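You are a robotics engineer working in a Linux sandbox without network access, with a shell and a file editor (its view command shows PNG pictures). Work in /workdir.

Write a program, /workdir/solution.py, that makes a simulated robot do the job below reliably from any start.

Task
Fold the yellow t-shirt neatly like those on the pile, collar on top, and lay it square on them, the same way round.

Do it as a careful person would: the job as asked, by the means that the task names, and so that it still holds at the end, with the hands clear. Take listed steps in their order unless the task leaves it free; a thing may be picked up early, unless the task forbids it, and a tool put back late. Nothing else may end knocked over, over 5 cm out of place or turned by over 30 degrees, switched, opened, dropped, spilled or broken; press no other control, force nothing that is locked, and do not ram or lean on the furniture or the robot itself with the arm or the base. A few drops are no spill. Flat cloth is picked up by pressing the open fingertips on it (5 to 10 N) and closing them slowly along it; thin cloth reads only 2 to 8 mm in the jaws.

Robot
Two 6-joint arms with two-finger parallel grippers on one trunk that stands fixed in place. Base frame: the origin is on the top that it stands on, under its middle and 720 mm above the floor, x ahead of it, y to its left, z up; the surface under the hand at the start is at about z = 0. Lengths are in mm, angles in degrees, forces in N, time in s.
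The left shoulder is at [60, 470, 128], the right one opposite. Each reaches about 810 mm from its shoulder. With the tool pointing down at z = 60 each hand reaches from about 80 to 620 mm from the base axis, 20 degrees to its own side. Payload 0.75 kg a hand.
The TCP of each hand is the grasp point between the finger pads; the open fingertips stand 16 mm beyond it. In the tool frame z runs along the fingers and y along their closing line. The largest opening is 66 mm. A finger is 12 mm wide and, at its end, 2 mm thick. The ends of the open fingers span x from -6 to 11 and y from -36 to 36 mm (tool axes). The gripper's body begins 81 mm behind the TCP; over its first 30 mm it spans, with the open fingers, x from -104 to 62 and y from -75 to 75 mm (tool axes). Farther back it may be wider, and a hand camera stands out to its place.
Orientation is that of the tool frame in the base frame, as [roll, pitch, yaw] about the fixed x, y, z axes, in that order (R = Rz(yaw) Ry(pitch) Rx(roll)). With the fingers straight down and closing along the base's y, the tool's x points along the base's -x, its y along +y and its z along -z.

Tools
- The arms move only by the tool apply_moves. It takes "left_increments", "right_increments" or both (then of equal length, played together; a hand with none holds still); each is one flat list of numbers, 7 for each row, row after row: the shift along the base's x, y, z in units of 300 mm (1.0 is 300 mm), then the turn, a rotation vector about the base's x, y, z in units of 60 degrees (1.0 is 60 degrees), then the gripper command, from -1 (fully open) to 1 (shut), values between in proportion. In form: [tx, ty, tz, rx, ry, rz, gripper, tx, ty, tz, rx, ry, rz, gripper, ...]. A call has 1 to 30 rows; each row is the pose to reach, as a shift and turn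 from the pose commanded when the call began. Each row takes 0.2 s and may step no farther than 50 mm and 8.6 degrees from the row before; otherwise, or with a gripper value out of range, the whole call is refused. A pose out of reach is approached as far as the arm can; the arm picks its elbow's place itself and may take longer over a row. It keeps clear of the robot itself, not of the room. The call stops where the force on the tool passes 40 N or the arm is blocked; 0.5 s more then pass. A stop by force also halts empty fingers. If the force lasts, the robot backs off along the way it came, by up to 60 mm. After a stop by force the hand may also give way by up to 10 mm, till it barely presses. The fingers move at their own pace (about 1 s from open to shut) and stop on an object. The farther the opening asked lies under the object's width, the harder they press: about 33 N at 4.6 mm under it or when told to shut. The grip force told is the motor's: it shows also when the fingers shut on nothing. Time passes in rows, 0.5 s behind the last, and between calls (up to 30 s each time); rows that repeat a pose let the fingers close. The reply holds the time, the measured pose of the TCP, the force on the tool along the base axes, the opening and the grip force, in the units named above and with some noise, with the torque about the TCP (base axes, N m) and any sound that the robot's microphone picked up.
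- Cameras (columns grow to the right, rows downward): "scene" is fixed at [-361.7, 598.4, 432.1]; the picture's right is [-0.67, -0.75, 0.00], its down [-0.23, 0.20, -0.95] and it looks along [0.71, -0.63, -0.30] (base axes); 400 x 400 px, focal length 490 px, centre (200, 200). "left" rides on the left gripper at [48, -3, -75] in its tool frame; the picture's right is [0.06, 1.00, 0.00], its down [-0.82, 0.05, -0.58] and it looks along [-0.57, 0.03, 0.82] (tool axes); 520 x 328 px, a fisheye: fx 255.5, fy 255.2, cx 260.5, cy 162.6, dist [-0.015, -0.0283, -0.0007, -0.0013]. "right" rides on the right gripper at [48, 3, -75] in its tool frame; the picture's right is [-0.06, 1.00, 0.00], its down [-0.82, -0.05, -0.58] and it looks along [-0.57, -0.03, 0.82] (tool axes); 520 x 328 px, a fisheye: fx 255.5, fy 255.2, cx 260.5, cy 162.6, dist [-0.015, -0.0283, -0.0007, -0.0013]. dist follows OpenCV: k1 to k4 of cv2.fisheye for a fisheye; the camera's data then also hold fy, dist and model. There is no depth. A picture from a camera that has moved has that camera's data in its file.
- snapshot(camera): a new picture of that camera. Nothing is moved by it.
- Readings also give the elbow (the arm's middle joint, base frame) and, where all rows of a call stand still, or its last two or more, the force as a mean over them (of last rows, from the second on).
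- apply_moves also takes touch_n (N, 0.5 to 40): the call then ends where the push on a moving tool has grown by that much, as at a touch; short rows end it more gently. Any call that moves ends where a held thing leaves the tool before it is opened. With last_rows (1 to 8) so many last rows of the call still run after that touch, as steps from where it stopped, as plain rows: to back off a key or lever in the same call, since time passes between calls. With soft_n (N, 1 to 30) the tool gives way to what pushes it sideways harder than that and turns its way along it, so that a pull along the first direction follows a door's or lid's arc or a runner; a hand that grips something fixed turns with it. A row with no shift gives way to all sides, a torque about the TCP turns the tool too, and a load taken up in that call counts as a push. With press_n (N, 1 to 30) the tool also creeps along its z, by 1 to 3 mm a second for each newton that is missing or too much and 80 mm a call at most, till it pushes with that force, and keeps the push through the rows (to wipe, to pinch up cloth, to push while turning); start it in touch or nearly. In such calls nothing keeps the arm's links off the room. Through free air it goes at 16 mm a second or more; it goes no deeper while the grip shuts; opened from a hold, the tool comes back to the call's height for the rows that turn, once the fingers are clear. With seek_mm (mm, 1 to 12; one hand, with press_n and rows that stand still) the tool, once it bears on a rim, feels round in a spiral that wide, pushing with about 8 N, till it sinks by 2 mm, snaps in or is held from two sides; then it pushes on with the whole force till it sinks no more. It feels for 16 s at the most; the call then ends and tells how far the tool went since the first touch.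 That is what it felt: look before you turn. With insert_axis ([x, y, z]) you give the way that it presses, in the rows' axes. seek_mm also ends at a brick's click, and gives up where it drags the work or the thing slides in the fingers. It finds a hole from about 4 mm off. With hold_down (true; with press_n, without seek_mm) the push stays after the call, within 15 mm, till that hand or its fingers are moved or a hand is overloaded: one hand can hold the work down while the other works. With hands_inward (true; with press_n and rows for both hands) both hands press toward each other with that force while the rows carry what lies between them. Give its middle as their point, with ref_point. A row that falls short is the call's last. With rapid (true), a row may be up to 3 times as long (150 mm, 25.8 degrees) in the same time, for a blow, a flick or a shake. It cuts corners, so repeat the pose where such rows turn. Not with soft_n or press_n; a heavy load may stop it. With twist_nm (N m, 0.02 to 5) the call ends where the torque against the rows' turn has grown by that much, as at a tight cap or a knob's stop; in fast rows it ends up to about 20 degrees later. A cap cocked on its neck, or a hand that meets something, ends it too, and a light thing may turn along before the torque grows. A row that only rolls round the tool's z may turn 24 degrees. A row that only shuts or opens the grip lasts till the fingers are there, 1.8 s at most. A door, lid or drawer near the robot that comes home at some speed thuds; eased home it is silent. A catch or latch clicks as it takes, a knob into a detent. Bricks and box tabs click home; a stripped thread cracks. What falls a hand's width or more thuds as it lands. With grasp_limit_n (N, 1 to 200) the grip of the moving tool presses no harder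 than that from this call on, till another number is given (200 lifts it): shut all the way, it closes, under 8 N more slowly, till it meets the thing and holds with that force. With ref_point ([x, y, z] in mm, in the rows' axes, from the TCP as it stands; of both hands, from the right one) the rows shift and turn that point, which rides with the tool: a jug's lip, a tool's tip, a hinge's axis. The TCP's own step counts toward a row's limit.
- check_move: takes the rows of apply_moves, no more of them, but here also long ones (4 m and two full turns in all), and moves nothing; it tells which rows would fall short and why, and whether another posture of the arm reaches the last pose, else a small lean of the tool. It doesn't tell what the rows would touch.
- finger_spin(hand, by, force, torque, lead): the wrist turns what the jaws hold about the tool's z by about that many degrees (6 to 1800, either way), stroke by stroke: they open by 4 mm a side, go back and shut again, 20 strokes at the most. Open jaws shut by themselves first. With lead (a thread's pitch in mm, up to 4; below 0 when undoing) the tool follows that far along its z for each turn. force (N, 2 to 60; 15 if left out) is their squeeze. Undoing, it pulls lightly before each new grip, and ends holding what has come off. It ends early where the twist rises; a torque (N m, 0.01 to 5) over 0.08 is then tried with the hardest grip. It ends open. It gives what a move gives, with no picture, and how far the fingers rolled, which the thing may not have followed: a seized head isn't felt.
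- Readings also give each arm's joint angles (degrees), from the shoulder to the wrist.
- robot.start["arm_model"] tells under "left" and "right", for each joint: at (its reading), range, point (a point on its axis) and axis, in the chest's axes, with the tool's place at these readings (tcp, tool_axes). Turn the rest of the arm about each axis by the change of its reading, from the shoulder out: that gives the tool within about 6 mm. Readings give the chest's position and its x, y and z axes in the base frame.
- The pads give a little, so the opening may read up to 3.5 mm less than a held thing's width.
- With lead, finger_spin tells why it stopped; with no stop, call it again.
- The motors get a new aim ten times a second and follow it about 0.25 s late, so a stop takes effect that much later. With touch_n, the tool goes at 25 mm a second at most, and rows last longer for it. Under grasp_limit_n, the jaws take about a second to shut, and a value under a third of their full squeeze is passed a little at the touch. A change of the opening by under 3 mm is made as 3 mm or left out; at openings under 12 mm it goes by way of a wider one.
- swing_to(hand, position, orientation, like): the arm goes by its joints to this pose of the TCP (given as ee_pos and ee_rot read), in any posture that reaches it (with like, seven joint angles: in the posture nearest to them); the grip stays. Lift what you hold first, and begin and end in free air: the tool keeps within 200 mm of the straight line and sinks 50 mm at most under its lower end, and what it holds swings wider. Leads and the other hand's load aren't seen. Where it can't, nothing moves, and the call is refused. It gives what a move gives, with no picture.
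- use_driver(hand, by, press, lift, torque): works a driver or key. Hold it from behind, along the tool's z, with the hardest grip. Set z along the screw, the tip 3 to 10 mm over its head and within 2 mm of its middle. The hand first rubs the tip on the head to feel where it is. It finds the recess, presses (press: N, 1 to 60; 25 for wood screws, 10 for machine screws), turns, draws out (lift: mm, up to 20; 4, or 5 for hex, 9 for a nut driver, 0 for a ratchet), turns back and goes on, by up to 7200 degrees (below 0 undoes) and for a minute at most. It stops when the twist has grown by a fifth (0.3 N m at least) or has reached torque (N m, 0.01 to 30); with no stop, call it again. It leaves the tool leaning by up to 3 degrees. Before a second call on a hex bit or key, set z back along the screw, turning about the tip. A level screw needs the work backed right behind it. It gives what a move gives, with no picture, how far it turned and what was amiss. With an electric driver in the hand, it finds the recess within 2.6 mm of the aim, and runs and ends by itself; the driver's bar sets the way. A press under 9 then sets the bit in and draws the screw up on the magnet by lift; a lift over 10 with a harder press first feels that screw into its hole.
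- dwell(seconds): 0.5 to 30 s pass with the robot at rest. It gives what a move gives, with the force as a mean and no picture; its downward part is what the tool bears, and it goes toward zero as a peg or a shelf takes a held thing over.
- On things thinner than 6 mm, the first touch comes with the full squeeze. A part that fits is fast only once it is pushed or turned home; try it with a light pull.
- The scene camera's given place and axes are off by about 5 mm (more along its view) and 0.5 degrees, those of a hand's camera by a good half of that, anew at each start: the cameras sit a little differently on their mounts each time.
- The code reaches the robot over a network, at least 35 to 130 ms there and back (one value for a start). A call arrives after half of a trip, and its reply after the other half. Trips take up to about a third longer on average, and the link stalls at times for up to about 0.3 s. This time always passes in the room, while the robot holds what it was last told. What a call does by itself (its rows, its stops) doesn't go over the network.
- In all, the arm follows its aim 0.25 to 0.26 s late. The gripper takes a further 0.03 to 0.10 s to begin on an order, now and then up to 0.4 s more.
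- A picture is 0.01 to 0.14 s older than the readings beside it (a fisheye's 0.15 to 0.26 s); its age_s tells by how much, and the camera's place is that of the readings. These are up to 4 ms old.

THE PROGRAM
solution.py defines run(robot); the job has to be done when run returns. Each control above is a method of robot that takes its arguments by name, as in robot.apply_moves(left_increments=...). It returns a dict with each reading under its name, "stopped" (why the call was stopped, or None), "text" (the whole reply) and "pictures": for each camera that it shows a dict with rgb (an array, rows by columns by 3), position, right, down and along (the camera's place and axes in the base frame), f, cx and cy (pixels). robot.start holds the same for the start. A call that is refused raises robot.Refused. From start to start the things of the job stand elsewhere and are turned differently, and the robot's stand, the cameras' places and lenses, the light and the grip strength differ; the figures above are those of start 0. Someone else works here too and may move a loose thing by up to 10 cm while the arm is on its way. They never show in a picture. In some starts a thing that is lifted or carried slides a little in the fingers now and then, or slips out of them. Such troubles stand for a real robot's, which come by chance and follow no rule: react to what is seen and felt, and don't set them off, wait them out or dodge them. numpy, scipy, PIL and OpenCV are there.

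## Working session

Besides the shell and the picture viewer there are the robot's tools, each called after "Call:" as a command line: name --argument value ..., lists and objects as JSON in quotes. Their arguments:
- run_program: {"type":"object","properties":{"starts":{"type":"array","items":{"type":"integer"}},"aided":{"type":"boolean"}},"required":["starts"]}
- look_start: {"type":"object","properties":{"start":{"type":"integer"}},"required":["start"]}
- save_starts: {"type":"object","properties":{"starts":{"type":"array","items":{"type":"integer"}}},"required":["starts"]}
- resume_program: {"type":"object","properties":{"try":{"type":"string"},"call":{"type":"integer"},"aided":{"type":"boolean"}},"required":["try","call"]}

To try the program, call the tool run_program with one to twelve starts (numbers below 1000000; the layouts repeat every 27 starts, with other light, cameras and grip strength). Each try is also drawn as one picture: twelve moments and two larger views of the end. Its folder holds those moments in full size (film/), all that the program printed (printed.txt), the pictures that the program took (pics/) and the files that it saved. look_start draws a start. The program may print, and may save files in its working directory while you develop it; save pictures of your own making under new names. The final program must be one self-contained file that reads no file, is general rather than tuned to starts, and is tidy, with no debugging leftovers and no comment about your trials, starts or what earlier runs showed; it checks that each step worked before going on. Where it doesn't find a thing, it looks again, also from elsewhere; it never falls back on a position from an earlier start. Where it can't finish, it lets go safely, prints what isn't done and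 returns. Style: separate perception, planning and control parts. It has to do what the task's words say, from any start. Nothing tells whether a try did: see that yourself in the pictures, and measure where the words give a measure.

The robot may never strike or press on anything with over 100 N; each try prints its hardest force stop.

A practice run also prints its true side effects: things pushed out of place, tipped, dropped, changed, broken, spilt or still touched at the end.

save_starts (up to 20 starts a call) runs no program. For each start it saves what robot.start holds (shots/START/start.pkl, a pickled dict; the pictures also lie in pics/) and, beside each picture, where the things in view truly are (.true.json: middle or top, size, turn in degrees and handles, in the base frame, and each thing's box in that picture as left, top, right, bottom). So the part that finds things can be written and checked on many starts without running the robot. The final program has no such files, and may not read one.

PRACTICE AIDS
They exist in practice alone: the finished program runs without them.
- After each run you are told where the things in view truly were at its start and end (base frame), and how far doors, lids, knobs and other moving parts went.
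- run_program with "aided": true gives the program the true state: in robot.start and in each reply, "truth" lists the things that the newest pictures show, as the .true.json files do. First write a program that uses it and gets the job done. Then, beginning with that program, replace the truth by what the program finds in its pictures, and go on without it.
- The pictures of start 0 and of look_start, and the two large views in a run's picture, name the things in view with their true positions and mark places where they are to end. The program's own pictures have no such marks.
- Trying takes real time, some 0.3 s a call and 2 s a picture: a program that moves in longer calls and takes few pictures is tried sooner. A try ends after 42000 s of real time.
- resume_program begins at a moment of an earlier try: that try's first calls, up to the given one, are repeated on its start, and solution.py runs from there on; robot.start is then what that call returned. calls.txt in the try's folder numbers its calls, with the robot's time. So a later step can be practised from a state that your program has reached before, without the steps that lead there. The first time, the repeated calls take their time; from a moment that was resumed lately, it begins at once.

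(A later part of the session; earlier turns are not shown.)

```bash
cd /workdir; cat src/b_perception.py
```

```text
# ---------------------------------------------------------------------------
# Perception: pictures, calibration and the top view
# ---------------------------------------------------------------------------

CELL = 2.5
FINGERFUL = 480.0
PINCH_OPENING, SWEEP = 46.0, 20.0
LEAST_SIDE_ROOM = 600.0
GRID_ORIGIN = np.array([-220.0, -640.0])
GRID = GRID_ORIGIN + CELL * np.moveaxis(np.indices((420, 512)), 0, -1)


def to_cells(xy):
    return (np.asarray(xy) - GRID_ORIGIN) / CELL


def lookup(image, cells):
    cells = np.asarray(cells, float)
    values = ndimage.map_coordinates(image, cells.reshape(-1, 2).T, order=1, mode="nearest")
    return values.reshape(cells.shape[:-1])


def signed_distance(mask):
    """Distance in cells from the mask's border, negative inside."""
    return np.where(mask, 0.5 - ndimage.distance_transform_edt(mask),
                    ndimage.distance_transform_edt(~mask) - 0.5)


def largest_patch(mask):
    labels, count = ndimage.label(ndimage.binary_opening(mask))
    if not count:
        return np.zeros_like(mask)
    return ndimage.binary_fill_holes(labels == np.bincount(labels.ravel())[1:].argmax() + 1)


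def border(mask):
    contours, _ = cv2.findContours(mask.astype(np.uint8), cv2.RETR_EXTERNAL, cv2.CHAIN_APPROX_NONE)
    return GRID_ORIGIN + CELL * max(contours, key=len)[:, 0, ::-1]


def blur(image, sigma):
    return cv2.GaussianBlur(image.astype(np.float32), (0, 0), sigma)


def detail(image, valid, fine, coarse):
    """Band-pass filter that ignores what lies outside `valid`."""
    def smooth(sigma):
        return blur(image * valid, sigma) / (blur(valid, sigma) + 1e-4)
    return (smooth(fine) - smooth(coarse)) * valid


class View:
    """A picture of a hand's camera, sorted by colour, with the camera's pose."""

    # Turn and shift of the camera that the arm's model does not explain.
    SPREAD = np.array([0.3, 0.3, 0.3, 2.5, 2.5, 2.5])

    def __init__(self, arm, picture, joints):
        self.arm, self.picture, self.joints = arm, picture, joints
        read = forward(arm.hand, joints)
        self.mount_place = (np.asarray(picture["position"]) - read.tip) @ read.tool
        self.mount_axes = np.array([picture[k] for k in ("right", "down", "along")]) @ read.tool
        self.play = np.zeros(len(self.SPREAD))
        self.sort_colours(np.asarray(picture["rgb"]))

    def sort_colours(self, rgb):
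        logs = np.log(blur(rgb, 0.7) + 6.0)
        chroma = logs[..., [0, 2]] - logs[..., [1]]
        dark = logs.max(-1) < np.log(70.0)
        fingers = dark & (logs.max(-1) > np.log(30.0))
        if fingers.any():
            chroma -= np.median(chroma[fingers], 0)
        red, blue = chroma[..., 0], chroma[..., 1]
        grey = ndimage.binary_opening((length(chroma) < 0.11) | (dark & (blue > -0.4)), iterations=2)
        self.open = ~ndimage.binary_dilation(grey, iterations=3)
        self.yellow = (blue < -0.45) & (red > -0.05) & (red < -blue)
        self.table = ndimage.binary_erosion((red < -0.09) & (blue > -0.35) & ~dark, iterations=2)
        self.coloured = (red > 0.27) & ~self.yellow & (blue > -0.45)
        self.brightness = np.log(rgb[..., :2].mean(-1) + 6.0)

    def pose(self, change=None):
        """The camera's place and axes, for any changes to the arm's errors and the play."""
        values = np.r_[self.arm.errors, self.play] + (0.0 if change is None else change)
        links = self.arm.links(self.joints, values[..., :15])
        offset = links.tool @ (self.mount_place + values[..., 12:15])[..., None]
        turn = rotation(values[..., 15:18]) @ links.tool @ rotation(values[..., 9:12])
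        return links.tip + offset[..., 0] + values[..., 18:], self.mount_axes @ np.swapaxes(turn, -1, -2)

    def doubt(self):
        """How far the play may be from nothing; wider for a view that has proved to be far off."""
        return self.SPREAD * max(1.0, (length(self.play / self.SPREAD) / 2.5) ** 2)

    def rays(self, points):
        place, axes = self.pose()
        return (points - place) @ axes.T

    def ground(self, rays):
        """Where rays meet the table, and how that depends on the pose's parameters."""
        step = 0.01
        place, axes = self.pose(np.vstack([np.zeros(21), step * np.eye(21)]))
        way = rays @ axes
        spots = place[:, None, :2] - way[..., :2] * place[:, None, 2:] / way[..., 2:]
        return spots[0], np.moveaxis(spots[1:] - spots[0], 0, -1) / step

    def sample(self, points, *images):
        """The images' values where a grid of points shows; zero outside the picture."""
        lens, rays = self.picture, self.rays(points)
        radius = length(rays[..., :2]) + 1e-9
        angle = np.arctan2(radius, rays[..., 2])
        bent = angle * np.polyval(np.r_[np.asarray(lens["dist"])[::-1], 1.0], angle ** 2)
        scale = np.where(angle < 1.1, bent, 100.0) / radius
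        columns = (lens["cx"] + lens["f"] * scale * rays[..., 0]).astype(np.float32)
        rows = (lens["cy"] + lens["fy"] * scale * rays[..., 1]).astype(np.float32)
        return [cv2.remap(image.astype(np.float32), columns, rows, cv2.INTER_LINEAR) for image in images]

    def weight(self, points):
        """How well the points are seen: most from near by and from straight above."""
        way = self.pose()[0] - points
        return (way[..., 2] / length(way)) ** 4 * (400.0 / length(way)) ** 2

    def texture(self):
        """The table's mottling seen from above, and where it is seen."""
        image, table = self.sample(at_height(GRID, 0.0), blur(self.brightness, 0.7), self.table)
        valid = (table > 0.99).astype(np.float32)
        grain = detail(image, valid, 1.0, 5.0)
        if valid.any():
            grain /= 1.5 * np.median(np.abs(grain[valid > 0])) + 1e-9
        energy = blur(np.minimum(grain ** 2, 100.0), 3.5)
        return (grain / np.sqrt(1.0 + energy ** 2 / 4)).astype(np.float32), valid


def match_textures(first, second, search, half=18, spacing=26):
    """Table points of the first texture, and where the second one shows them."""
    size = 2 * half + 1
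    usable = (cv2.blur(first[1], (size, size)) > 0.9) & (cv2.blur(second[1], (size, size)) > 0.6)
    padded = np.pad(second[0], search + half)
    pairs = []
    for row, column in np.argwhere(usable[half:-half:spacing, half:-half:spacing]) * spacing + half:
        patch = first[0][row - half:row + half + 1, column - half:column + half + 1]
        window = padded[row:row + size + 2 * search, column:column + size + 2 * search]
        scores = cv2.matchTemplate(window, patch, cv2.TM_CCOEFF_NORMED)
        _, best, _, (j, i) = cv2.minMaxLoc(scores)
        if best > 0.5 and 0 < min(i, j) and max(i, j) < 2 * search:
            before, after = scores[[i - 1, i], [j, j - 1]], scores[[i + 1, i], [j, j + 1]]
            peak = [i, j] + 0.5 * (before - after) / (before + after - 2 * best - 1e-6)
            pairs.append([[row, column], peak + [row - search, column - search]])
    pairs = np.array(pairs, np.float32).reshape(-1, 2, 2)
    if len(pairs) < 5:
        return None
    _, agree = cv2.estimateAffine2D(pairs[:, 0].copy(), pairs[:, 1].copy(), ransacReprojThreshold=2.5)
    if agree is None or agree.sum() < 5:
        return None
    return at_height(GRID_ORIGIN + CELL * pairs[agree[:, 0] > 0].transpose(1, 0, 2), 0.0)


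def robust_rows(misfit, slope, scale):
    """Weighted rows of a least-squares problem in which points that fit badly count little."""
    weight = 0.5 / np.sqrt(1.0 + (length(misfit) / scale) ** 2)
    return (misfit * weight[:, None]).ravel(), (slope * weight[:, None, None]).reshape(misfit.size, -1)


def calibrate(arms, views):
    """Find the arms' errors from how the table's mottling lines up between the views."""
    owners = [(arms[hand], "errors") for hand in HANDS] + [(view, "play") for view in views]
    ends = np.cumsum([len(owner.SPREAD) for owner, _ in owners])
    slots = np.split(np.arange(ends[-1]), ends[:-1])
    columns = [np.r_[slots[HANDS.index(view.arm.hand)], slot] for view, slot in zip(views, slots[2:])]
    for search in (36, 12, 4):
        textures = [view.texture() for view in views]
        ties = []
        for i, j in itertools.combinations(range(len(views)), 2):
            points = match_textures(textures[i], textures[j], search)
            if points is not None:
                ties.append((i, views[i].rays(points[0]), j, views[j].rays(points[1])))
        for scale in (30.0, 8.0, 2.0):
            values = np.concatenate([getattr(*owner) for owner in owners])
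            doubt = np.concatenate([Arm.SPREAD] * 2 + [view.doubt() for view in views])
            normal, gradient = np.diag(doubt ** -2.0), values / doubt ** 2
            for i, rays_i, j, rays_j in ties:
                (spots_i, slope_i), (spots_j, slope_j) = views[i].ground(rays_i), views[j].ground(rays_j)
                slope = np.zeros(spots_i.shape + values.shape)
                slope[..., columns[i]] += slope_i
                slope[..., columns[j]] -= slope_j
                misfit, slope = robust_rows(spots_i - spots_j, slope, scale)
                normal += slope.T @ slope
                gradient += slope.T @ misfit
            values -= np.linalg.solve(normal, gradient)
            for owner, slot in zip(owners, slots):
                setattr(*owner, values[slot])
    if len(ties) < len(views):
        raise Setback("the cameras' views of the table do not line up")


def table_texture(views):
    """The table's mottling from all views, as a reference for later ones."""
    grains, valids = zip(*(view.texture() for view in views))
    weights = np.array([valid * view.weight(at_height(GRID, 0.0)) for valid, view in zip(valids, views)])
    grain = (weights * grains).sum(0) / (weights.sum(0) + 1e-6)
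    return grain.astype(np.float32), (weights.sum(0) > 0.02).astype(np.float32)


def register(view, reference):
    """Refine a view's pose against the table's mottling."""
    points = match_textures(view.texture(), reference, 12, spacing=13)
    if points is None:
        return
    rays = view.rays(points[0])
    for scale in (8.0, 2.0, 2.0):
        spots, slope = view.ground(rays)
        misfit, slope = robust_rows(spots - points[1, :, :2], slope[..., 15:], scale)
        view.play = view.play - np.linalg.solve(slope.T @ slope + np.diag(view.doubt() ** -2.0),
                                                slope.T @ misfit + view.play / view.doubt() ** 2)


def vote(views, colour, points):
    """The share of the views that show a colour at a grid of points, and their total weight."""
    votes, total = 0.0, 0.0
    for view in views:
        shown, visible = view.sample(points, getattr(view, colour), view.open)
        weight = view.weight(points) * (visible > 0.99)
        votes, total = votes + weight * shown, total + weight
    return votes / (total + 1e-9), total


class Outline:
    """The yellow shirt seen from above, taken to lie at a given height."""

    def __init__(self, views, height):
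        self.views, self.height = views, height
        share, weight = vote(views, "yellow", at_height(GRID, height))
        seen = weight > 0.04
        nearest_seen = ndimage.distance_transform_edt(~seen, return_distances=False, return_indices=True)
        self.mask = largest_patch(blur((share > 0.65)[tuple(nearest_seen)], 1.0) > 0.5)
        if (self.mask & seen).sum() * CELL ** 2 < 5000:
            raise Setback("the yellow shirt is not in view")
        self.field = CELL * signed_distance(self.mask)
        self.points = resample(border(self.mask), 4.0)
        self.centre = GRID[self.mask].mean(0)
        self.area = self.mask.sum() * CELL ** 2
        self.poorly_seen = (lookup(weight, to_cells(self.points)) < 0.4).mean()

    def distance(self, xy):
        return lookup(self.field, to_cells(xy))

    def corners(self, reach=45.0):
        """The outline's corners, sharpest first, as (point, inward heading, opening angle)."""
        steps = int(reach / 4.0)
        before = np.roll(self.points, steps, 0) - self.points
        after = np.roll(self.points, -steps, 0) - self.points
        angle = np.abs(wrap(heading(before) - heading(after)))
        inward = heading(before / length(before)[:, None] + after / length(after)[:, None])
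        angle[self.distance(self.points + 8.0 * unit(inward)) > 0] = 180.0
        sharpest = angle <= ndimage.minimum_filter1d(angle, steps + 1, mode="wrap")
        found = sorted(np.flatnonzero(sharpest & (angle < 140)), key=lambda i: angle[i])
        return [Corner(self.points[i], inward[i], angle[i]) for i in found]

    def long_box(self, near_heading):
        """The rectangle round the outline that runs along its long axis."""
        axis = heading(np.linalg.eigh(np.cov(GRID[self.mask].T))[1][:, 1])
        return Box.along(self.points, near_heading + wrap(2 * (axis - near_heading)) / 2)

    def spot(self, point, inward):
        return pinch_spot(lambda xy: self.distance(xy) < 0, point, inward)

    def grip(self, corner):
        """A pinch that closes across the tip of a corner."""
        return Grip(self.spot(corner.point, corner.inward), corner.inward, corner.inward + 90.0)

    def edge_grip(self, corner, closing, over):
        """A pinch near a corner that sweeps the cloth's edge along `closing` against the inner finger."""
        return Grip(self.spot(corner.point, corner.inward), corner.inward, closing, SWEEP, over)

    def end_grip(self, box, side, slant, opening, thickness):
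        """A pinch through all layers at the right (side 1) or left (-1) corner of a folded shirt's collar end."""
        corner = self.outermost(box.heading - 45.0 * side)
        closing, deeper = box.heading + 180.0 - slant * side, (opening - PINCH_OPENING) / 2
        return Grip(self.spot(corner.point, corner.inward) + deeper * unit(closing), corner.inward, closing,
                    SWEEP + deeper, box.heading + 180.0, thickness, opening)

    def side_grip(self, box, side, depth, slant, opening, sweep):
        """A pinch through all layers at the right (side 1) or left (-1) edge, `depth` from the collar's end."""
        level = np.abs(box.local(self.points)[:, 1] - box.length / 2 + depth) < 5.0
        edge = self.outermost(box.heading - 90.0 * side, level)
        closing = box.heading + 180.0 - slant * side
        inside = opening / 2 * np.sin(np.radians(slant)) - 10.0
        return Grip(edge.point + inside * unit(edge.inward), edge.inward, closing,
                    sweep, box.heading + 180.0, 4.0, opening)

    def outermost(self, toward, among=slice(None)):
        """The corner that stands out farthest along a heading, among some of the outline's points."""
        points = self.points[among]
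        return Corner(points[np.argmax(points @ unit(toward))], toward + 180.0)

    def shift_in(self, view, fingers, grip):
        """How far from its place in this outline a view from just above shows the spot to pinch."""
        def is_cloth(xy):
            return view.sample(at_height(xy, self.height), view.yellow & ~fingers)[0] > 0.5

        shift = pinch_spot(is_cloth, grip.point, grip.inward) - self.spot(grip.point, grip.inward)
        if length(shift) > 25.0:
            raise Setback("the shirt is no longer where it was seen")
        return shift


Corner = namedtuple("Corner", "point inward angle", defaults=(90.0,))

# A pinch at `point`: the fingers close along `closing` while the hand moves that way by `sweep`.
# `over` is the heading along which the cloth is then turned over, if it is.
# The inner finger presses on cloth of some `thickness`; the outer one reaches down beside it.
Grip = namedtuple("Grip", "point inward closing sweep over thickness opening",
                  defaults=(0.0, 0.0, 0.0, PINCH_OPENING))


def pinch_spot(is_cloth, point, inward, radius=60.0, step=1.25):
    """The middle of the fingerful of cloth near `point` that stands out farthest against `inward`."""
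    steps = np.arange(-radius, radius + step, step)
    patch = np.stack(np.meshgrid(steps, steps, indexing="ij"), -1)
    cloth = patch[ndimage.binary_opening(is_cloth(point + patch), iterations=2)]
    count = int(FINGERFUL / step ** 2)
    if len(cloth) < 2 * count:
        raise Setback("the shirt is not where it was expected")
    depth = cloth @ unit(inward) + (cloth @ unit(inward + 90.0)) ** 2 / 150.0
    return point + cloth[np.argsort(depth)[:count]].mean(0)


class Box(namedtuple("Box", "centre heading width length")):
    """A rectangle on the table; its length runs along `heading`."""

    @classmethod
    def around(cls, points, near_heading):
        angle = cv2.minAreaRect(points.astype(np.float32))[2]
        return cls.along(points, near_heading + (angle - near_heading + 45.0) % 90.0 - 45.0)

    @classmethod
    def along(cls, points, angle):
        axes = unit(np.array([angle - 90.0, angle]))
        low, high = (points @ axes.T).min(0), (points @ axes.T).max(0)
        return cls((low + high) / 2 @ axes, angle, *(high - low))

    def place(self, local):
        return self.centre + np.asarray(local) @ unit(np.array([self.heading - 90.0, self.heading]))

    def local(self, xy):
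        return (xy - self.centre) @ unit(np.array([self.heading - 90.0, self.heading])).T

    def distance(self, xy):
        beyond = np.abs(self.local(xy)) - [self.width / 2, self.length / 2]
        return length(np.maximum(beyond, 0.0)) + np.minimum(beyond.max(-1), 0.0)


def neckline_strength(views, colour, top, toward, height):
    """How clearly the dark seam of a front neckline shows below the collar's top at `top`."""
    frame = Box(top, toward, 0.0, 0.0)
    patch = at_height(frame.place(np.moveaxis(np.mgrid[-90:91:2.0, -120:21:2.0], 0, -1)), height)
    grain, total = 0.0, 1e-6
    for view in views:
        image, valid = view.sample(patch, view.brightness, getattr(view, colour) & view.open)
        valid = ndimage.binary_erosion(valid > 0.99, iterations=2)
        weight = valid * view.weight(patch) ** 2
        grain, total = grain + weight * detail(image, valid, 1.0, 4.0), total + weight
    across = np.arange(-44.0, 45.0, 2.0)
    curve = np.stack([across + 90.0, 58.0 + 42.0 * np.abs(across / 58.0) ** 2.6], -1)
    shifts = np.moveaxis(np.mgrid[-10:11:2.0, -12:13:2.0], 0, -1).reshape(-1, 1, 2)
    darkness = -lookup(grain / total, (curve + shifts) / 2.0)
    return np.percentile(darkness, 35, axis=1).max()


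def collar_box(views, colour, points, height):
    """The rectangle round a folded shirt, headed to the end where its neckline shows."""
    boxes = [Box.around(points, angle) for angle in (0.0, 90.0, 180.0, -90.0)]
    strengths = [neckline_strength(views, colour, box.place([0.0, box.length / 2]), box.heading, height)
                 for box in boxes]
    return boxes[int(np.argmax(strengths))], max(strengths)


def pile_border(views, top):
    share, weight = vote(views, "coloured", at_height(GRID, top - 10.0))
    patch = largest_patch((share > 0.6) & (weight > 0.05))
    if patch.sum() * CELL ** 2 < 15000:
        raise Setback("the pile is not in view")
    return resample(border(patch), 4.0)


def find_pile(views):
    """The top shirt of the pile as a Box headed to its collar, and the pile's height."""
    share, weight = vote(views, "coloured", at_height(GRID, 30.0))
    patch = largest_patch((share > 0.5) & (weight > 0.05))
    if patch.sum() * CELL ** 2 < 15000:
        raise Setback("the pile is not in view")
    around = ndimage.find_objects(ndimage.binary_dilation(patch, iterations=20).astype(int))[0]

    def disagreement(height):
        share, weight = vote(views, "coloured", at_height(GRID[around], height))
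        return (share * (1 - share) * (weight > 0.05)).sum()

    height = min(np.arange(10.0, 100.0, 3.0), key=disagreement)
    return collar_box(views, "coloured", pile_border(views, height + 10.0), height + 10.0)[0], height + 10.0


def find_walls(views):
    """The table's far and side edges, as outward normals and their distances from the origin."""
    count = sum(view.sample(at_height(GRID, 0.0), view.table)[0] > 0.9 for view in views)
    hull = cv2.convexHull(border(largest_patch(count >= 2)).astype(np.float32))[:, 0]
    normals = unit(np.arange(-90.0, 91.0, 2.0))
    return normals, np.maximum((hull @ normals.T).max(0), LEAST_SIDE_ROOM * np.abs(normals[:, 1]))
```

View /workdir/pics/c.png

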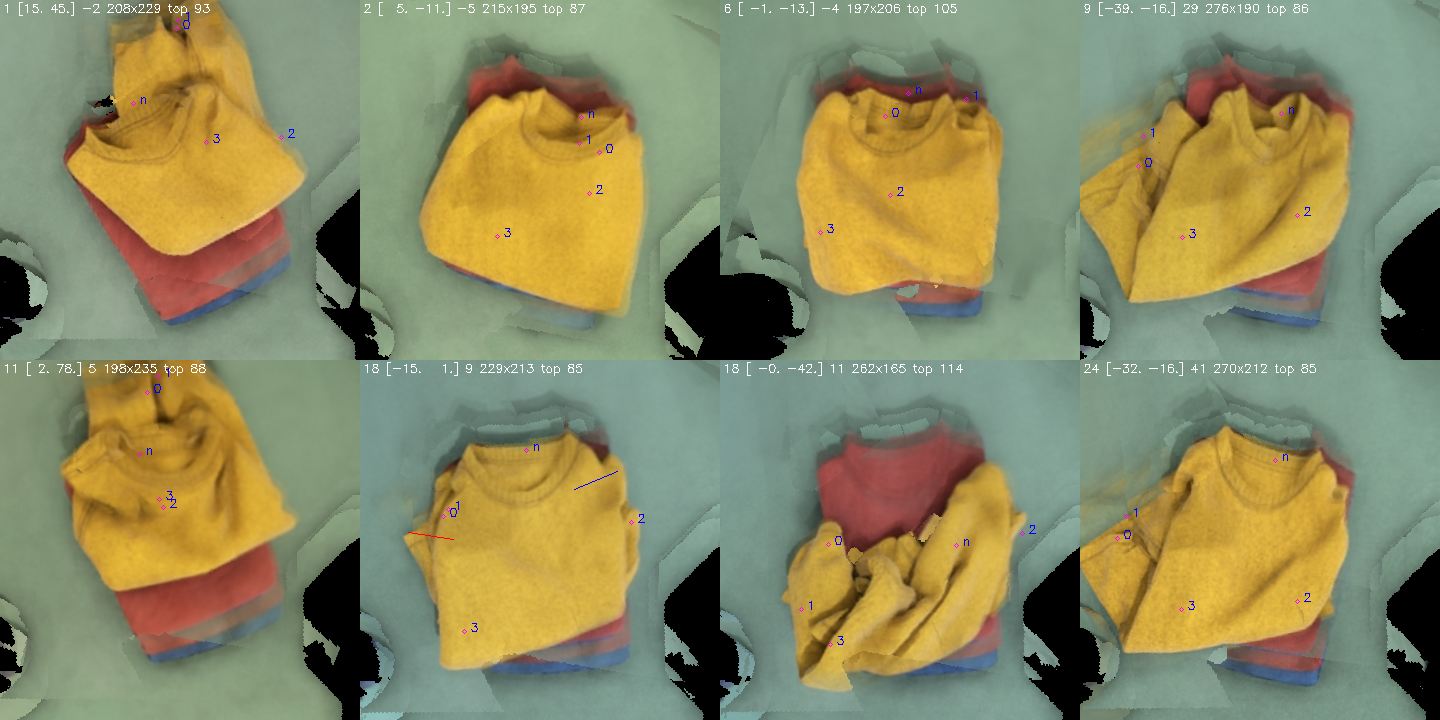

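View /workdir/pics/a.png

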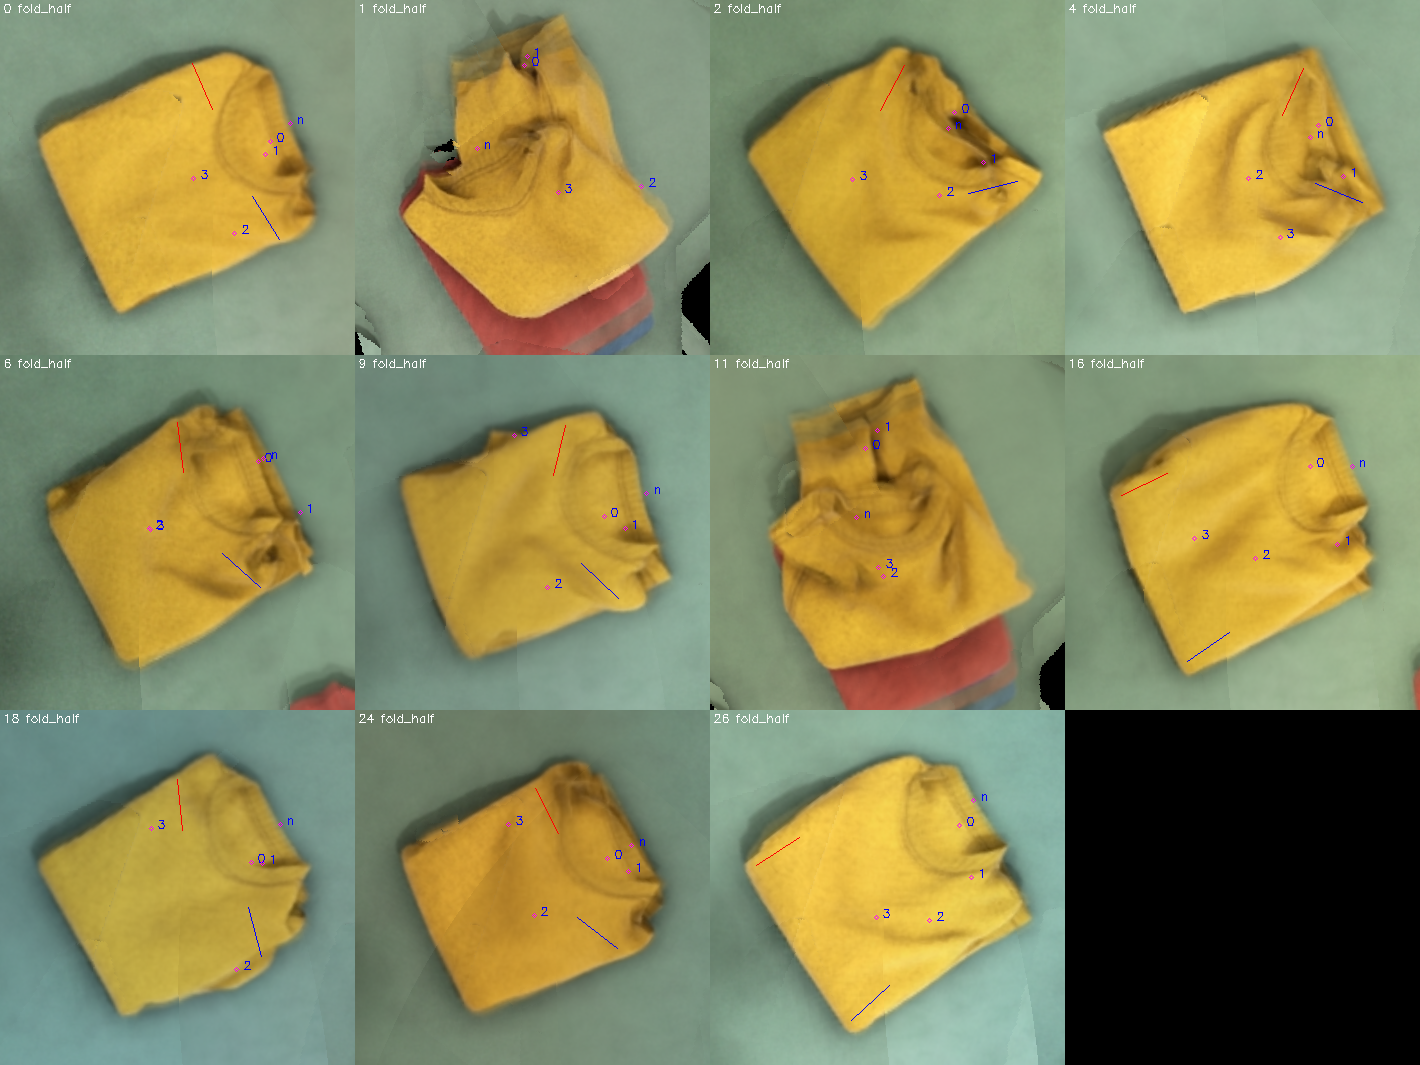

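```bash
cd /workdir; cat /tmp/f1.py; cat /tmp/s1.py; cat /tmp/g2.py; python3 /tmp/f1.py lay_on_pile 026 2>&1 | tail -30; python3 /tmp/g2.py 026 | tail -30
```

```text
import sys; sys.path.insert(0,'/workdir/dev')
from rv import *
def pinches(r):
    L=rec.load(r); out=[]; plan=None; prev=None; k=None
    for e in L:
        if e['kind']=='look': k=e
        elif e['kind']=='plan': plan=e; state=0
        elif e['kind']=='call' and e['name']=='apply_moves':
            shut=any(v[-1]>.99 for n,v in e['args'].items() if 'increments' in n)
            if plan and shut and state==0: out.append([plan,k,prev,e['reply']]); state=1
            prev=e['reply']
    return out
def tips(h,k,rd):
    a=Arm(h); a.errors=k['errors'][h]; l=a.links(jr(h,rd)); w=rd[h+'_grip_width']
    return l.tip+np.array([[-.5],[.5]])*w*l.tool[:,1],l
if __name__=='__main__':
  for n in map(int,sys.argv[2:]):
    for r in runs(n):
        for plan,k,a,b in pinches(r):
            if plan['tag'] not in sys.argv[1].split(','): continue
            s=f"{n}/{r.split('start')[1]:>2} {plan['tag'][:9]}"
            for h in plan['paths']:
                g=plan['grips'][h]; A,l=tips(h,k,a); B,_=tips(h,k,b); c=unit(g[2]); o=np.argsort(A[:,:2]@c)
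                A,B=A[o],B[o]
                s+=f" | {h[0]} tilt{np.degrees(np.arccos(-l.tool[2,2])):3.0f} z out/in {A[0,2]:4.1f} {A[1,2]:4.1f} ->{B[:,2].mean():4.1f} moved {(B[0,:2]-A[0,:2])@c:3.0f} {(B[1,:2]-A[1,:2])@c:3.0f} w{b[h+'_grip_width']:.1f}"
            print(s)
import sys; sys.path.insert(0,'/workdir/dev')
from rv import *
ims=[]
for s,lo,hi,cam in eval(sys.argv[2]):
    for e in rec.load(f'/workdir/runs/{int(sys.argv[1]):03d}_start{s}'):
        if e['kind']=='call' and e['name']=='snapshot' and e['args']['camera']==cam and lo<=e['n']<=hi:
            im=np.array(e['reply']['pictures'][cam]['rgb'])
            im=cv2.resize(im[60:330,60:330],(378,378),interpolation=cv2.INTER_CUBIC) if cam=='scene' else cv2.resize(im[:,96:424],(378,378),interpolation=cv2.INTER_CUBIC)
            cv2.putText(im,f"{s} {e['n']} {cam}",(3,14),0,.5,(255,255,255)); ims.append(im)
save(tile(ims,4),'a')
import sys; sys.path.insert(0,'/workdir/dev')
from rv import *
for r in runs(int(sys.argv[1])):
    L=rec.load(r); P=[]
    for e in L:
        if e['kind']=='call':
            t=[T for T in e['reply'].get('truth') or [] if T['name'][0]=='f']
            if len(t)==2: P.append(np.array([T['centre'][:2]+[T['yaw']] for T in sorted(t,key=lambda T:T['centre'][2])]))
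    print(r[-10:],'pile moved',(P[-1]-P[0]).ravel(), 'top',P[0][1])
    for k in looks(r):
        if k['before'] in('fold_half','lay_on_pile') and k['truth']:
            c=np.array(k['truth']['corners'])[:,:2]; B=Box.around(k['points'],-62. if k['points'][:,0].mean()>280 else k['pile'][1])
            print('     ',k['before'],np.round(B[1:]),'corners',B.local(c).round().ravel(),'hem',B.local(np.array(k['truth']['own_corners'])[:2,:2]).round().ravel(),'neck',B.local(np.array(k['truth']['neck'])[:2]).round(),k['truth']['top_z'])
print(k['truth'])
26/ 0 lay_on_pi | l tilt  5 z out/in  2.9  7.0 -> 6.5 moved  33  -9 w4.4 | r tilt 43 z out/in  5.3  9.2 -> 7.9 moved  32  -9 w4.6
26/ 2 lay_on_pi | l tilt 35 z out/in  2.4  7.3 -> 6.1 moved  46  -6 w3.7 | r tilt  4 z out/in  2.9  6.9 -> 6.5 moved  49  -3 w3.8
26/ 4 lay_on_pi | l tilt 36 z out/in  7.1 11.2 ->11.1 moved  43  -6 w4.8 | r tilt  5 z out/in  3.2  7.5 -> 7.0 moved  47  -1 w6.2
26/ 6 lay_on_pi | l tilt 29 z out/in  8.0 12.0 ->10.6 moved  38  -8 w4.9 | r tilt  8 z out/in  2.9  6.8 -> 6.0 moved  35  -8 w7.3
26/ 9 lay_on_pi | l tilt 29 z out/in  7.0 11.6 ->10.8 moved  37  -9 w3.8 | r tilt  5 z out/in  2.9  7.2 -> 5.6 moved  39  -7 w4.2
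26/16 lay_on_pi | l tilt  5 z out/in  2.4  6.5 -> 3.0 moved  33  -4 w7.7 | r tilt 36 z out/in  6.7 10.8 -> 6.5 moved  17 -28 w0.0
26/18 lay_on_pi | l tilt  8 z out/in  5.3  9.5 -> 8.9 moved  34 -12 w6.2 | r tilt  8 z out/in  2.0  6.1 -> 5.3 moved  36 -10 w6.2
26/18 lay_on_pi | l tilt  4 z out/in  1.5  5.2 -> 3.2 moved  36 -13 w2.2 | r tilt  4 z out/in 39.8 43.7 ->43.1 moved  36  -7 w5.3
26/24 lay_on_pi | l tilt  5 z out/in  4.9  9.2 -> 7.9 moved  43  -4 w4.2 | r tilt 28 z out/in  7.2 11.2 ->10.7 moved  35  -9 w7.2
26/26 lay_on_pi | l tilt  5 z out/in -0.6  3.5 -> 2.0 moved  36  -4 w4.6 | r tilt 35 z out/in  2.1  6.2 -> 2.2 moved  19 -26 w0.0
26/26 lay_on_pi | l tilt  5 z out/in -1.6  2.3 -> 1.6 moved  35  -5 w5.2 | r tilt 35 z out/in  2.2  6.6 -> 2.7 moved  19 -25 w0.0
26/26 lay_on_pi | l tilt  5 z out/in -0.9  3.1 -> 1.6 moved  35  -6 w4.6 | r tilt 35 z out/in  2.4  6.5 -> 2.3 moved  24 -21 w0.0
26/26 lay_on_pi | l tilt  5 z out/in -1.4  2.3 -> 1.3 moved  35  -6 w4.3 | r tilt 35 z out/in  3.2  7.5 -> 2.1 moved  27 -18 w0.0
      fold_half [-52. 193. 206.] corners [ -71.   85.  -90.  -94.   96. -103.   87.  106.] hem [-3. 80. 49. 72.] neck [ 5. 66.] 50.0
      lay_on_pile [-18. 244. 185.] corners [ -84.   82. -102.  -84.  104.  -89.   66.   90.] hem [37. 61. 15. 63.] neck [ 8. 89.] 87.0
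026_start4 pile moved [0. 0. 0. 0. 0. 0.] top [ 136. -240.  -89.]
      fold_half [-67. 189. 204.] corners [ -89.  105.  -89. -103.   89.  -99.   74.  104.] hem [-22.  79.  29.  81.] neck [-15.  67.] 52.0
026_start6 pile moved [0. 0. 0. 0. 0. 0.] top [ 144. -160.  -93.]
      fold_half [-62. 182. 200.] corners [-81. 110. -90. -82.  77. -89.  82. 100.] hem [-20.  93.  38. 105.] neck [-21.  99.] 52.0
      lay_on_pile [  0. 222. 212.] corners [-75. 100. -78. -85.  79. -78.  99.  83.] hem [-17.  78.  64.  95.] neck [  6. 101.] 105.0
026_start9 pile moved [0. 0. 0. 0. 0. 0.] top [ 155. -223. -101.]
      fold_half [-73. 185. 207.] corners [-83.  90. -79. -94.  94. -85.  81. 109.] hem [ 7. 64. 23. 79.] neck [ -2. 107.] 44.0
      lay_on_pile [ 20. 303. 206.] corners [ 116.   56. -149.   59. -121.  -81.  102.  -91.] hem [-65.  45. -50.  72.] neck [88. 47.] 86.0
26_start11 pile moved [20.  2.  2. 19.  5.  3.] top [ 122. -217.  -70.]
      fold_half [ 25. 198. 235.] corners [  97.  100.  -36.  117.  -90.  -97.   95. -107.] hem [24. 71. 40. 81.] neck [-10.  19.] 88.0
26_start13 pile moved [0. 0. 0. 0. 0. 0.] top [ 114. -205. -105.]
26_start16 pile moved [0. 0. 0. 0. 0. 0.] top [ 161. -203.  -85.]
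      fold_half [-64. 195. 217.] corners [ -74.  102.  -79.  -96.   98. -104.  100.   79.] hem [-23.  76.  50.  68.] neck [ -7. 110.] 59.0
      lay_on_pile [-75. 210. 215.] corners [ -82.   87.  -70.  -96.  104. -103.  103.   86.] hem [-22.  74.  54.  71.] neck [-11. 109.] 39.0
26_start18 pile moved [ -2. -14.  -2.  -1. -13.  -1.] top [ 132. -219.  -83.]
      fold_half [-59. 191. 208.] corners [ -90.   88.  -82. -100.   73. -105.   80.   85.] hem [ 7. 65. 13. 73.] neck [ -9. 105.] 40.0
      lay_on_pile [ 17. 229. 213.] corners [  80.   84. -120.   47. -108. -110.   70. -107.] hem [-71.  47. -65.  53.] neck [27. 86.] 85.0
      lay_on_pile [ 11. 271. 169.] corners [ 107.   99. -122.   32. -117.  -74.  104.  -30.] hem [ -74.   58. -112.   -1.] neck [52. 33.] 114.0
26_start24 pile moved [0. 0. 0. 0. 0. 0.] top [ 129. -215. -103.]
      fold_half [-63. 181. 204.] corners [ -77.   83.  -79.  -96.   83. -100.   92.   75.] hem [ 5. 70. 23. 82.] neck [ 4. 95.] 44.0
      lay_on_pile [-54. 227. 296.] corners [ -94.   73. -103. -140.   28. -153.  124.   52.] hem [-76. -75. -89. -55.] neck [-47.  99.] 85.0
26_start26 pile moved [0. 0. 0. 0. 0. 0.] top [ 117. -207.  -61.]
      fold_half [-57. 194. 210.] corners [ -84.   84.  -85. -102.   91. -105.   98.   89.] hem [-7. 80. 38. 64.] neck [-19. 104.] 45.0
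      lay_on_pile [-65. 200. 208.] corners [ -92.   78.  -80.  -99.   93. -105.  100.   92.] hem [-4. 83. 41. 66.] neck [-25. 101.] 40.0
      lay_on_pile [-73. 202. 209.] corners [ -96.   76.  -78.  -97.   93. -105.  101.   93.] hem [-3. 83. 42. 67.] neck [-28. 100.] 39.0
      lay_on_pile [-80. 202. 207.] corners [ -98.   75.  -79.  -96.   94. -105.  101.   92.] hem [-3. 84. 43. 67.] neck [-29.  99.] 39.0
      lay_on_pile [-88. 207. 207.] corners [ -99.   73.  -75.  -96.   97. -103.  101.   95.] hem [-4. 84. 43. 68.] neck [-32.  98.] 39.0
{'name': 'yellow t-shirt', 'centre': [367.0, 54.0, 14.0], 'corners': [[478.0, -27.0, 9.0], [447.0, 141.0, 28.0], [275.0, 140.0, 14.0], [279.0, -58.0, 8.0]], 'top_z': 39.0, 'own_corners': [[383.0, -42.0, 6.0], [336.0, -28.0, 6.0], [322.0, 24.0, 9.0], [344.0, 69.0, 30.0]], 'lies_open': 0.28, 'neck': [412.0, -55.0, 8.0]}
```

```bash
cd /workdir; cat dev/rec.py dev/rv.py /tmp/z1.py; python3 /tmp/z1.py 026 | tail -30
```

```text
"""practice-only recorder: wraps the robot, logs calls, pictures and truth"""
import pickle,time,json,builtins,numpy as np
np.set_printoptions(precision=1,suppress=True,linewidth=200)
def log(*a):
    with open('log.txt','a') as f: builtins.print(*a,file=f)
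def dump(x):
    with open('rec.pkl','ab') as f: pickle.dump(x,f)
def load(run):
    L=[]
    with open(run+'/rec.pkl','rb') as f:
        while True:
            try: L.append(pickle.load(f))
            except EOFError: return L
def layout(robot):
    p=np.array(robot.start['left_ee_pos']+robot.start['right_ee_pos'])
    P=[pickle.load(open(f'/workdir/shots/{i}/start.pkl','rb')) for i in range(27)]
    return int(np.argmin([np.abs(np.array(s['left_ee_pos']+s['right_ee_pos'])-p).sum() for s in P]))
class Rec:
    def __init__(s,robot):
        s.r=robot; s.start=robot.start; s.Refused=robot.Refused; s.n=0; s.t0=time.time(); s.Y=None; s.tag=''; s.shut=False
    def note(s,name,a,r):
        s.n+=1
        for t in r.get('truth') or []:
            if t['name'][0]=='y': s.Y=t
        dump(dict(kind='call',n=s.n,name=name,args=a,tag=s.tag,reply={k:v for k,v in r.items() if k!='pictures' or name=='snapshot'}))
    def __getattr__(s,name):
        def f(**a):
            t=time.time(); r=getattr(s.r,name)(**a); s.note(name,a,r)
            if name=='apply_moves':
                H=[h for h in('left','right') if h+'_increments' in a]
                g=[a[h+'_increments'][-1] for h in H]
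                if max(g)>-.99 or r['stopped'] or 'reach' in r['text']:
                    log(f"  [{s.n}] t={r['time_s']} real {time.time()-t:.0f}",*[f"{h[0]} {np.array(r[h+'_ee_pos'])} F{np.array(r[h+'_wrist_force'])} w{r[h+'_grip_width']}" for h in H],r['stopped'] or '',*[f'{k}:{v}' for k,v in r.items() if 'reach' in k or 'sound' in k])
                shut=max(g)>.99
                if shut or s.shut:
                    s.snapshot(camera='scene')
                    if s.tag not in('drag','lay_by_ends'):
                        for h in H: s.snapshot(camera=h)
                s.shut=shut
            return r
        return f
"""viewer for recorded runs"""
import sys,glob; sys.path.insert(0,'/workdir/dev')
from core import *
import rec
from cam import tile,save
from t1 import jr
def looks(run):
    """list of (look record, views, tag of the step before, tag of the step after, plan after)"""
    L=rec.load(run); out=[]; snaps=[]; read=None; tag='start'
    for e in L:
        if e['kind']=='call':
            if e['name']=='snapshot':
                c=e['args']['camera']
                if c!='scene': snaps.append((c,e['reply']['pictures'][c],read))
            else: read=e['reply']
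        elif e['kind']=='look':
            out.append(dict(e,snaps=snaps[-e['nviews']:],before=tag,plans=[]))
        elif e['kind']=='plan':
            tag=e['tag']
            if out: out[-1]['plans'].append(e)
    return out
def views(k):
    if 'V' not in k:
        arms={h:Arm(h) for h in HANDS}
        for h in HANDS: arms[h].errors=k['errors'][h]
        k['V']=[View(arms[c],p,jr(c,r)) for c,p,r in k['snaps']]
        for v,p in zip(k['V'],k['play']): v.play=p
    return k['V']
class Top:
    def __init__(s,V,h=3,x=(80,680),y=(-250,430),res=2.,power=2):
        s.x,s.y,s.res=x,y,res
        X,Y=np.meshgrid(np.arange(x[1],x[0],-res),np.arange(y[1],y[0],-res),indexing='ij'); P=at_height(np.stack([X,Y],-1),h); acc=0;tot=0
        for v in V:
            rgb,o=v.sample(P,v.picture['rgb'],v.open); w=(v.weight(P)**power*(o>.99))[...,None]; acc=acc+rgb*w; tot=tot+w
        s.im=np.ascontiguousarray((acc/(tot+1e-30)).astype(np.uint8))
    def px(s,p): return (int(round((s.y[1]-p[1])/s.res)),int(round((s.x[1]-p[0])/s.res)))
    def truth(s,T):
        for p,t in zip(T['own_corners']+[T['neck']],'0123n'):
            cv2.circle(s.im,s.px(p),2,(255,0,255)); cv2.putText(s.im,t,s.px(np.array(p[:2])-[0,6]),0,.4,(0,0,255))
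    def text(s,t): cv2.putText(s.im,t,(3,12),0,.4,(255,255,255))
    def plan(s,e):
        for h,(tips,tools) in e['paths'].items():
            a=tips[0,:2]; y=tools[0][:2,1]; cv2.line(s.im,s.px(a-23*y),s.px(a+23*y),(255,0,0) if h=='left' else (0,0,255),1)
    def poly(s,P,col=(255,255,255),closed=True): cv2.polylines(s.im,[np.array([s.px(p) for p in P])],closed,col)
def scenes(run,lo=0,hi=999):
    return [(e['n'],e['tag'],e['reply']['pictures']['scene']['rgb']) for e in rec.load(run) if e['kind']=='call' and e['name']=='snapshot' and e['args']['camera']=='scene' and lo<=e['n']<=hi]
def runs(n): return sorted(glob.glob(f'/workdir/runs/{n:03d}_*'),key=lambda r:int(r.split('start')[1]))
def sheet(n,sel,cols,name='a',starts=None,**kw):
    ims=[]
    for r in runs(n):
        if starts and int(r.split('start')[1]) not in starts: continue
        for i,k in enumerate(looks(r)):
            if sel(i,k):
                t=Top(views(k),k['height'],**kw)
                if k['truth']: t.truth(k['truth'])
                t.text(f"{r.split('start')[1]}#{i} {k['before']}")
                for e in k['plans']: t.plan(e)
                ims.append(t.im)
    save(tile(ims,cols),name); return len(ims)
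def hovers(run):
    """(plan, hand, view, truth, look) of the close looks"""
    L=rec.load(run); out=[]; plan=None; left=[]; K=iter(looks(run))
    for e in L:
        if e['kind']=='look': k=next(K)
        elif e['kind']=='plan': plan=e; left=list(e['paths'])
        elif e['kind']=='call':
            if e['name']!='snapshot':
                read=e['reply']
                if any(v[-1]>.99 for n,v in e['args'].items() if 'increments' in n): left=[]
            elif e['args']['camera'] in left:
                h=e['args']['camera']; a=Arm(h); a.errors=k['errors'][h]; left.remove(h)
                out.append((plan,h,View(a,e['reply']['pictures'][h],jr(h,read)),k['truth'],k))
    return out
def story(n,starts,first,cols,name='a',**kw):
    """one row a try: the looks from the step `first` on, leaving out those after which nothing moved"""
    ims=[]
    for r in runs(n):
        s=int(r.split('start')[1])
        if s not in starts: continue
        K=looks(r); i0=[i for i,k in enumerate(K) if k['before']==first][-1]; row=[]
        for i in range(i0,len(K)):
            k=K[i]
            if i+1<len(K) and k['truth'] and np.abs(np.subtract(k['truth']['own_corners'],K[i+1]['truth']['own_corners'])).max()<3: continue
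            t=Top(views(k),k['height'],**kw)
            if k['truth']: t.truth(k['truth'])
            t.text(f"{s}#{i} {k['before']}")
            for e in k['plans']: t.plan(e)
            row.append(t.im)
        ims+=(row+[row[0]*0]*cols)[:cols]
    save(tile(ims,cols),name)
def zoom(n,items,cols,name='a',half=160,res=.9,power=3):
    """items: (start, tag): the first look after the last step with that tag, centred on the shirt"""
    ims=[]
    for s,tag in items:
        K=[k for k in looks(f'/workdir/runs/{n:03d}_start{s}') if k['before']==tag]
        if not K: continue
        k=K[-1]; c=k['points'].mean(0)
        t=Top(views(k),k['height'],x=(c[0]-half,c[0]+half),y=(c[1]-half,c[1]+half),res=res,power=power)
        t.im=t.im[:int(2*half/res),:int(2*half/res)].copy()
        if k['truth']: t.truth(k['truth'])
        t.text(f'{s} {tag}'); ims.append(t.im)
    save(tile(ims,cols),name)
import sys; sys.path.insert(0,'/workdir/dev')
from rv import *
n=int(sys.argv[1])
S=[int(r.split('start')[1]) for r in runs(n)]
def zoom1(items,cols,name,half,res):
    ims=[]
    for s,tag,which in items:
        K=[k for k in looks(f'/workdir/runs/{n:03d}_start{s}') if k['before']==tag]
        if not K: continue
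        k=K[which]; c=k['points'].mean(0)
        t=Top(views(k),k['height'],x=(c[0]-half,c[0]+half),y=(c[1]-half,c[1]+half),res=res,power=3)
        t.im=t.im[:int(2*half/res),:int(2*half/res)].copy()
        if k['truth']: t.truth(k['truth'])
        for e in k['plans']: t.plan(e)
        t.text(f'{s} {tag}'); ims.append(t.im)
    save(tile(ims,cols),name)
zoom1([(s,'fold_half',0) for s in S],4,'a',160,.9)
zoom1([(s,'fold_side',-1) for s in S],4,'b',240,1.35)
zoom1([(s,'lay_on_pile',-1) for s in S],4,'c',180,1.0)
```

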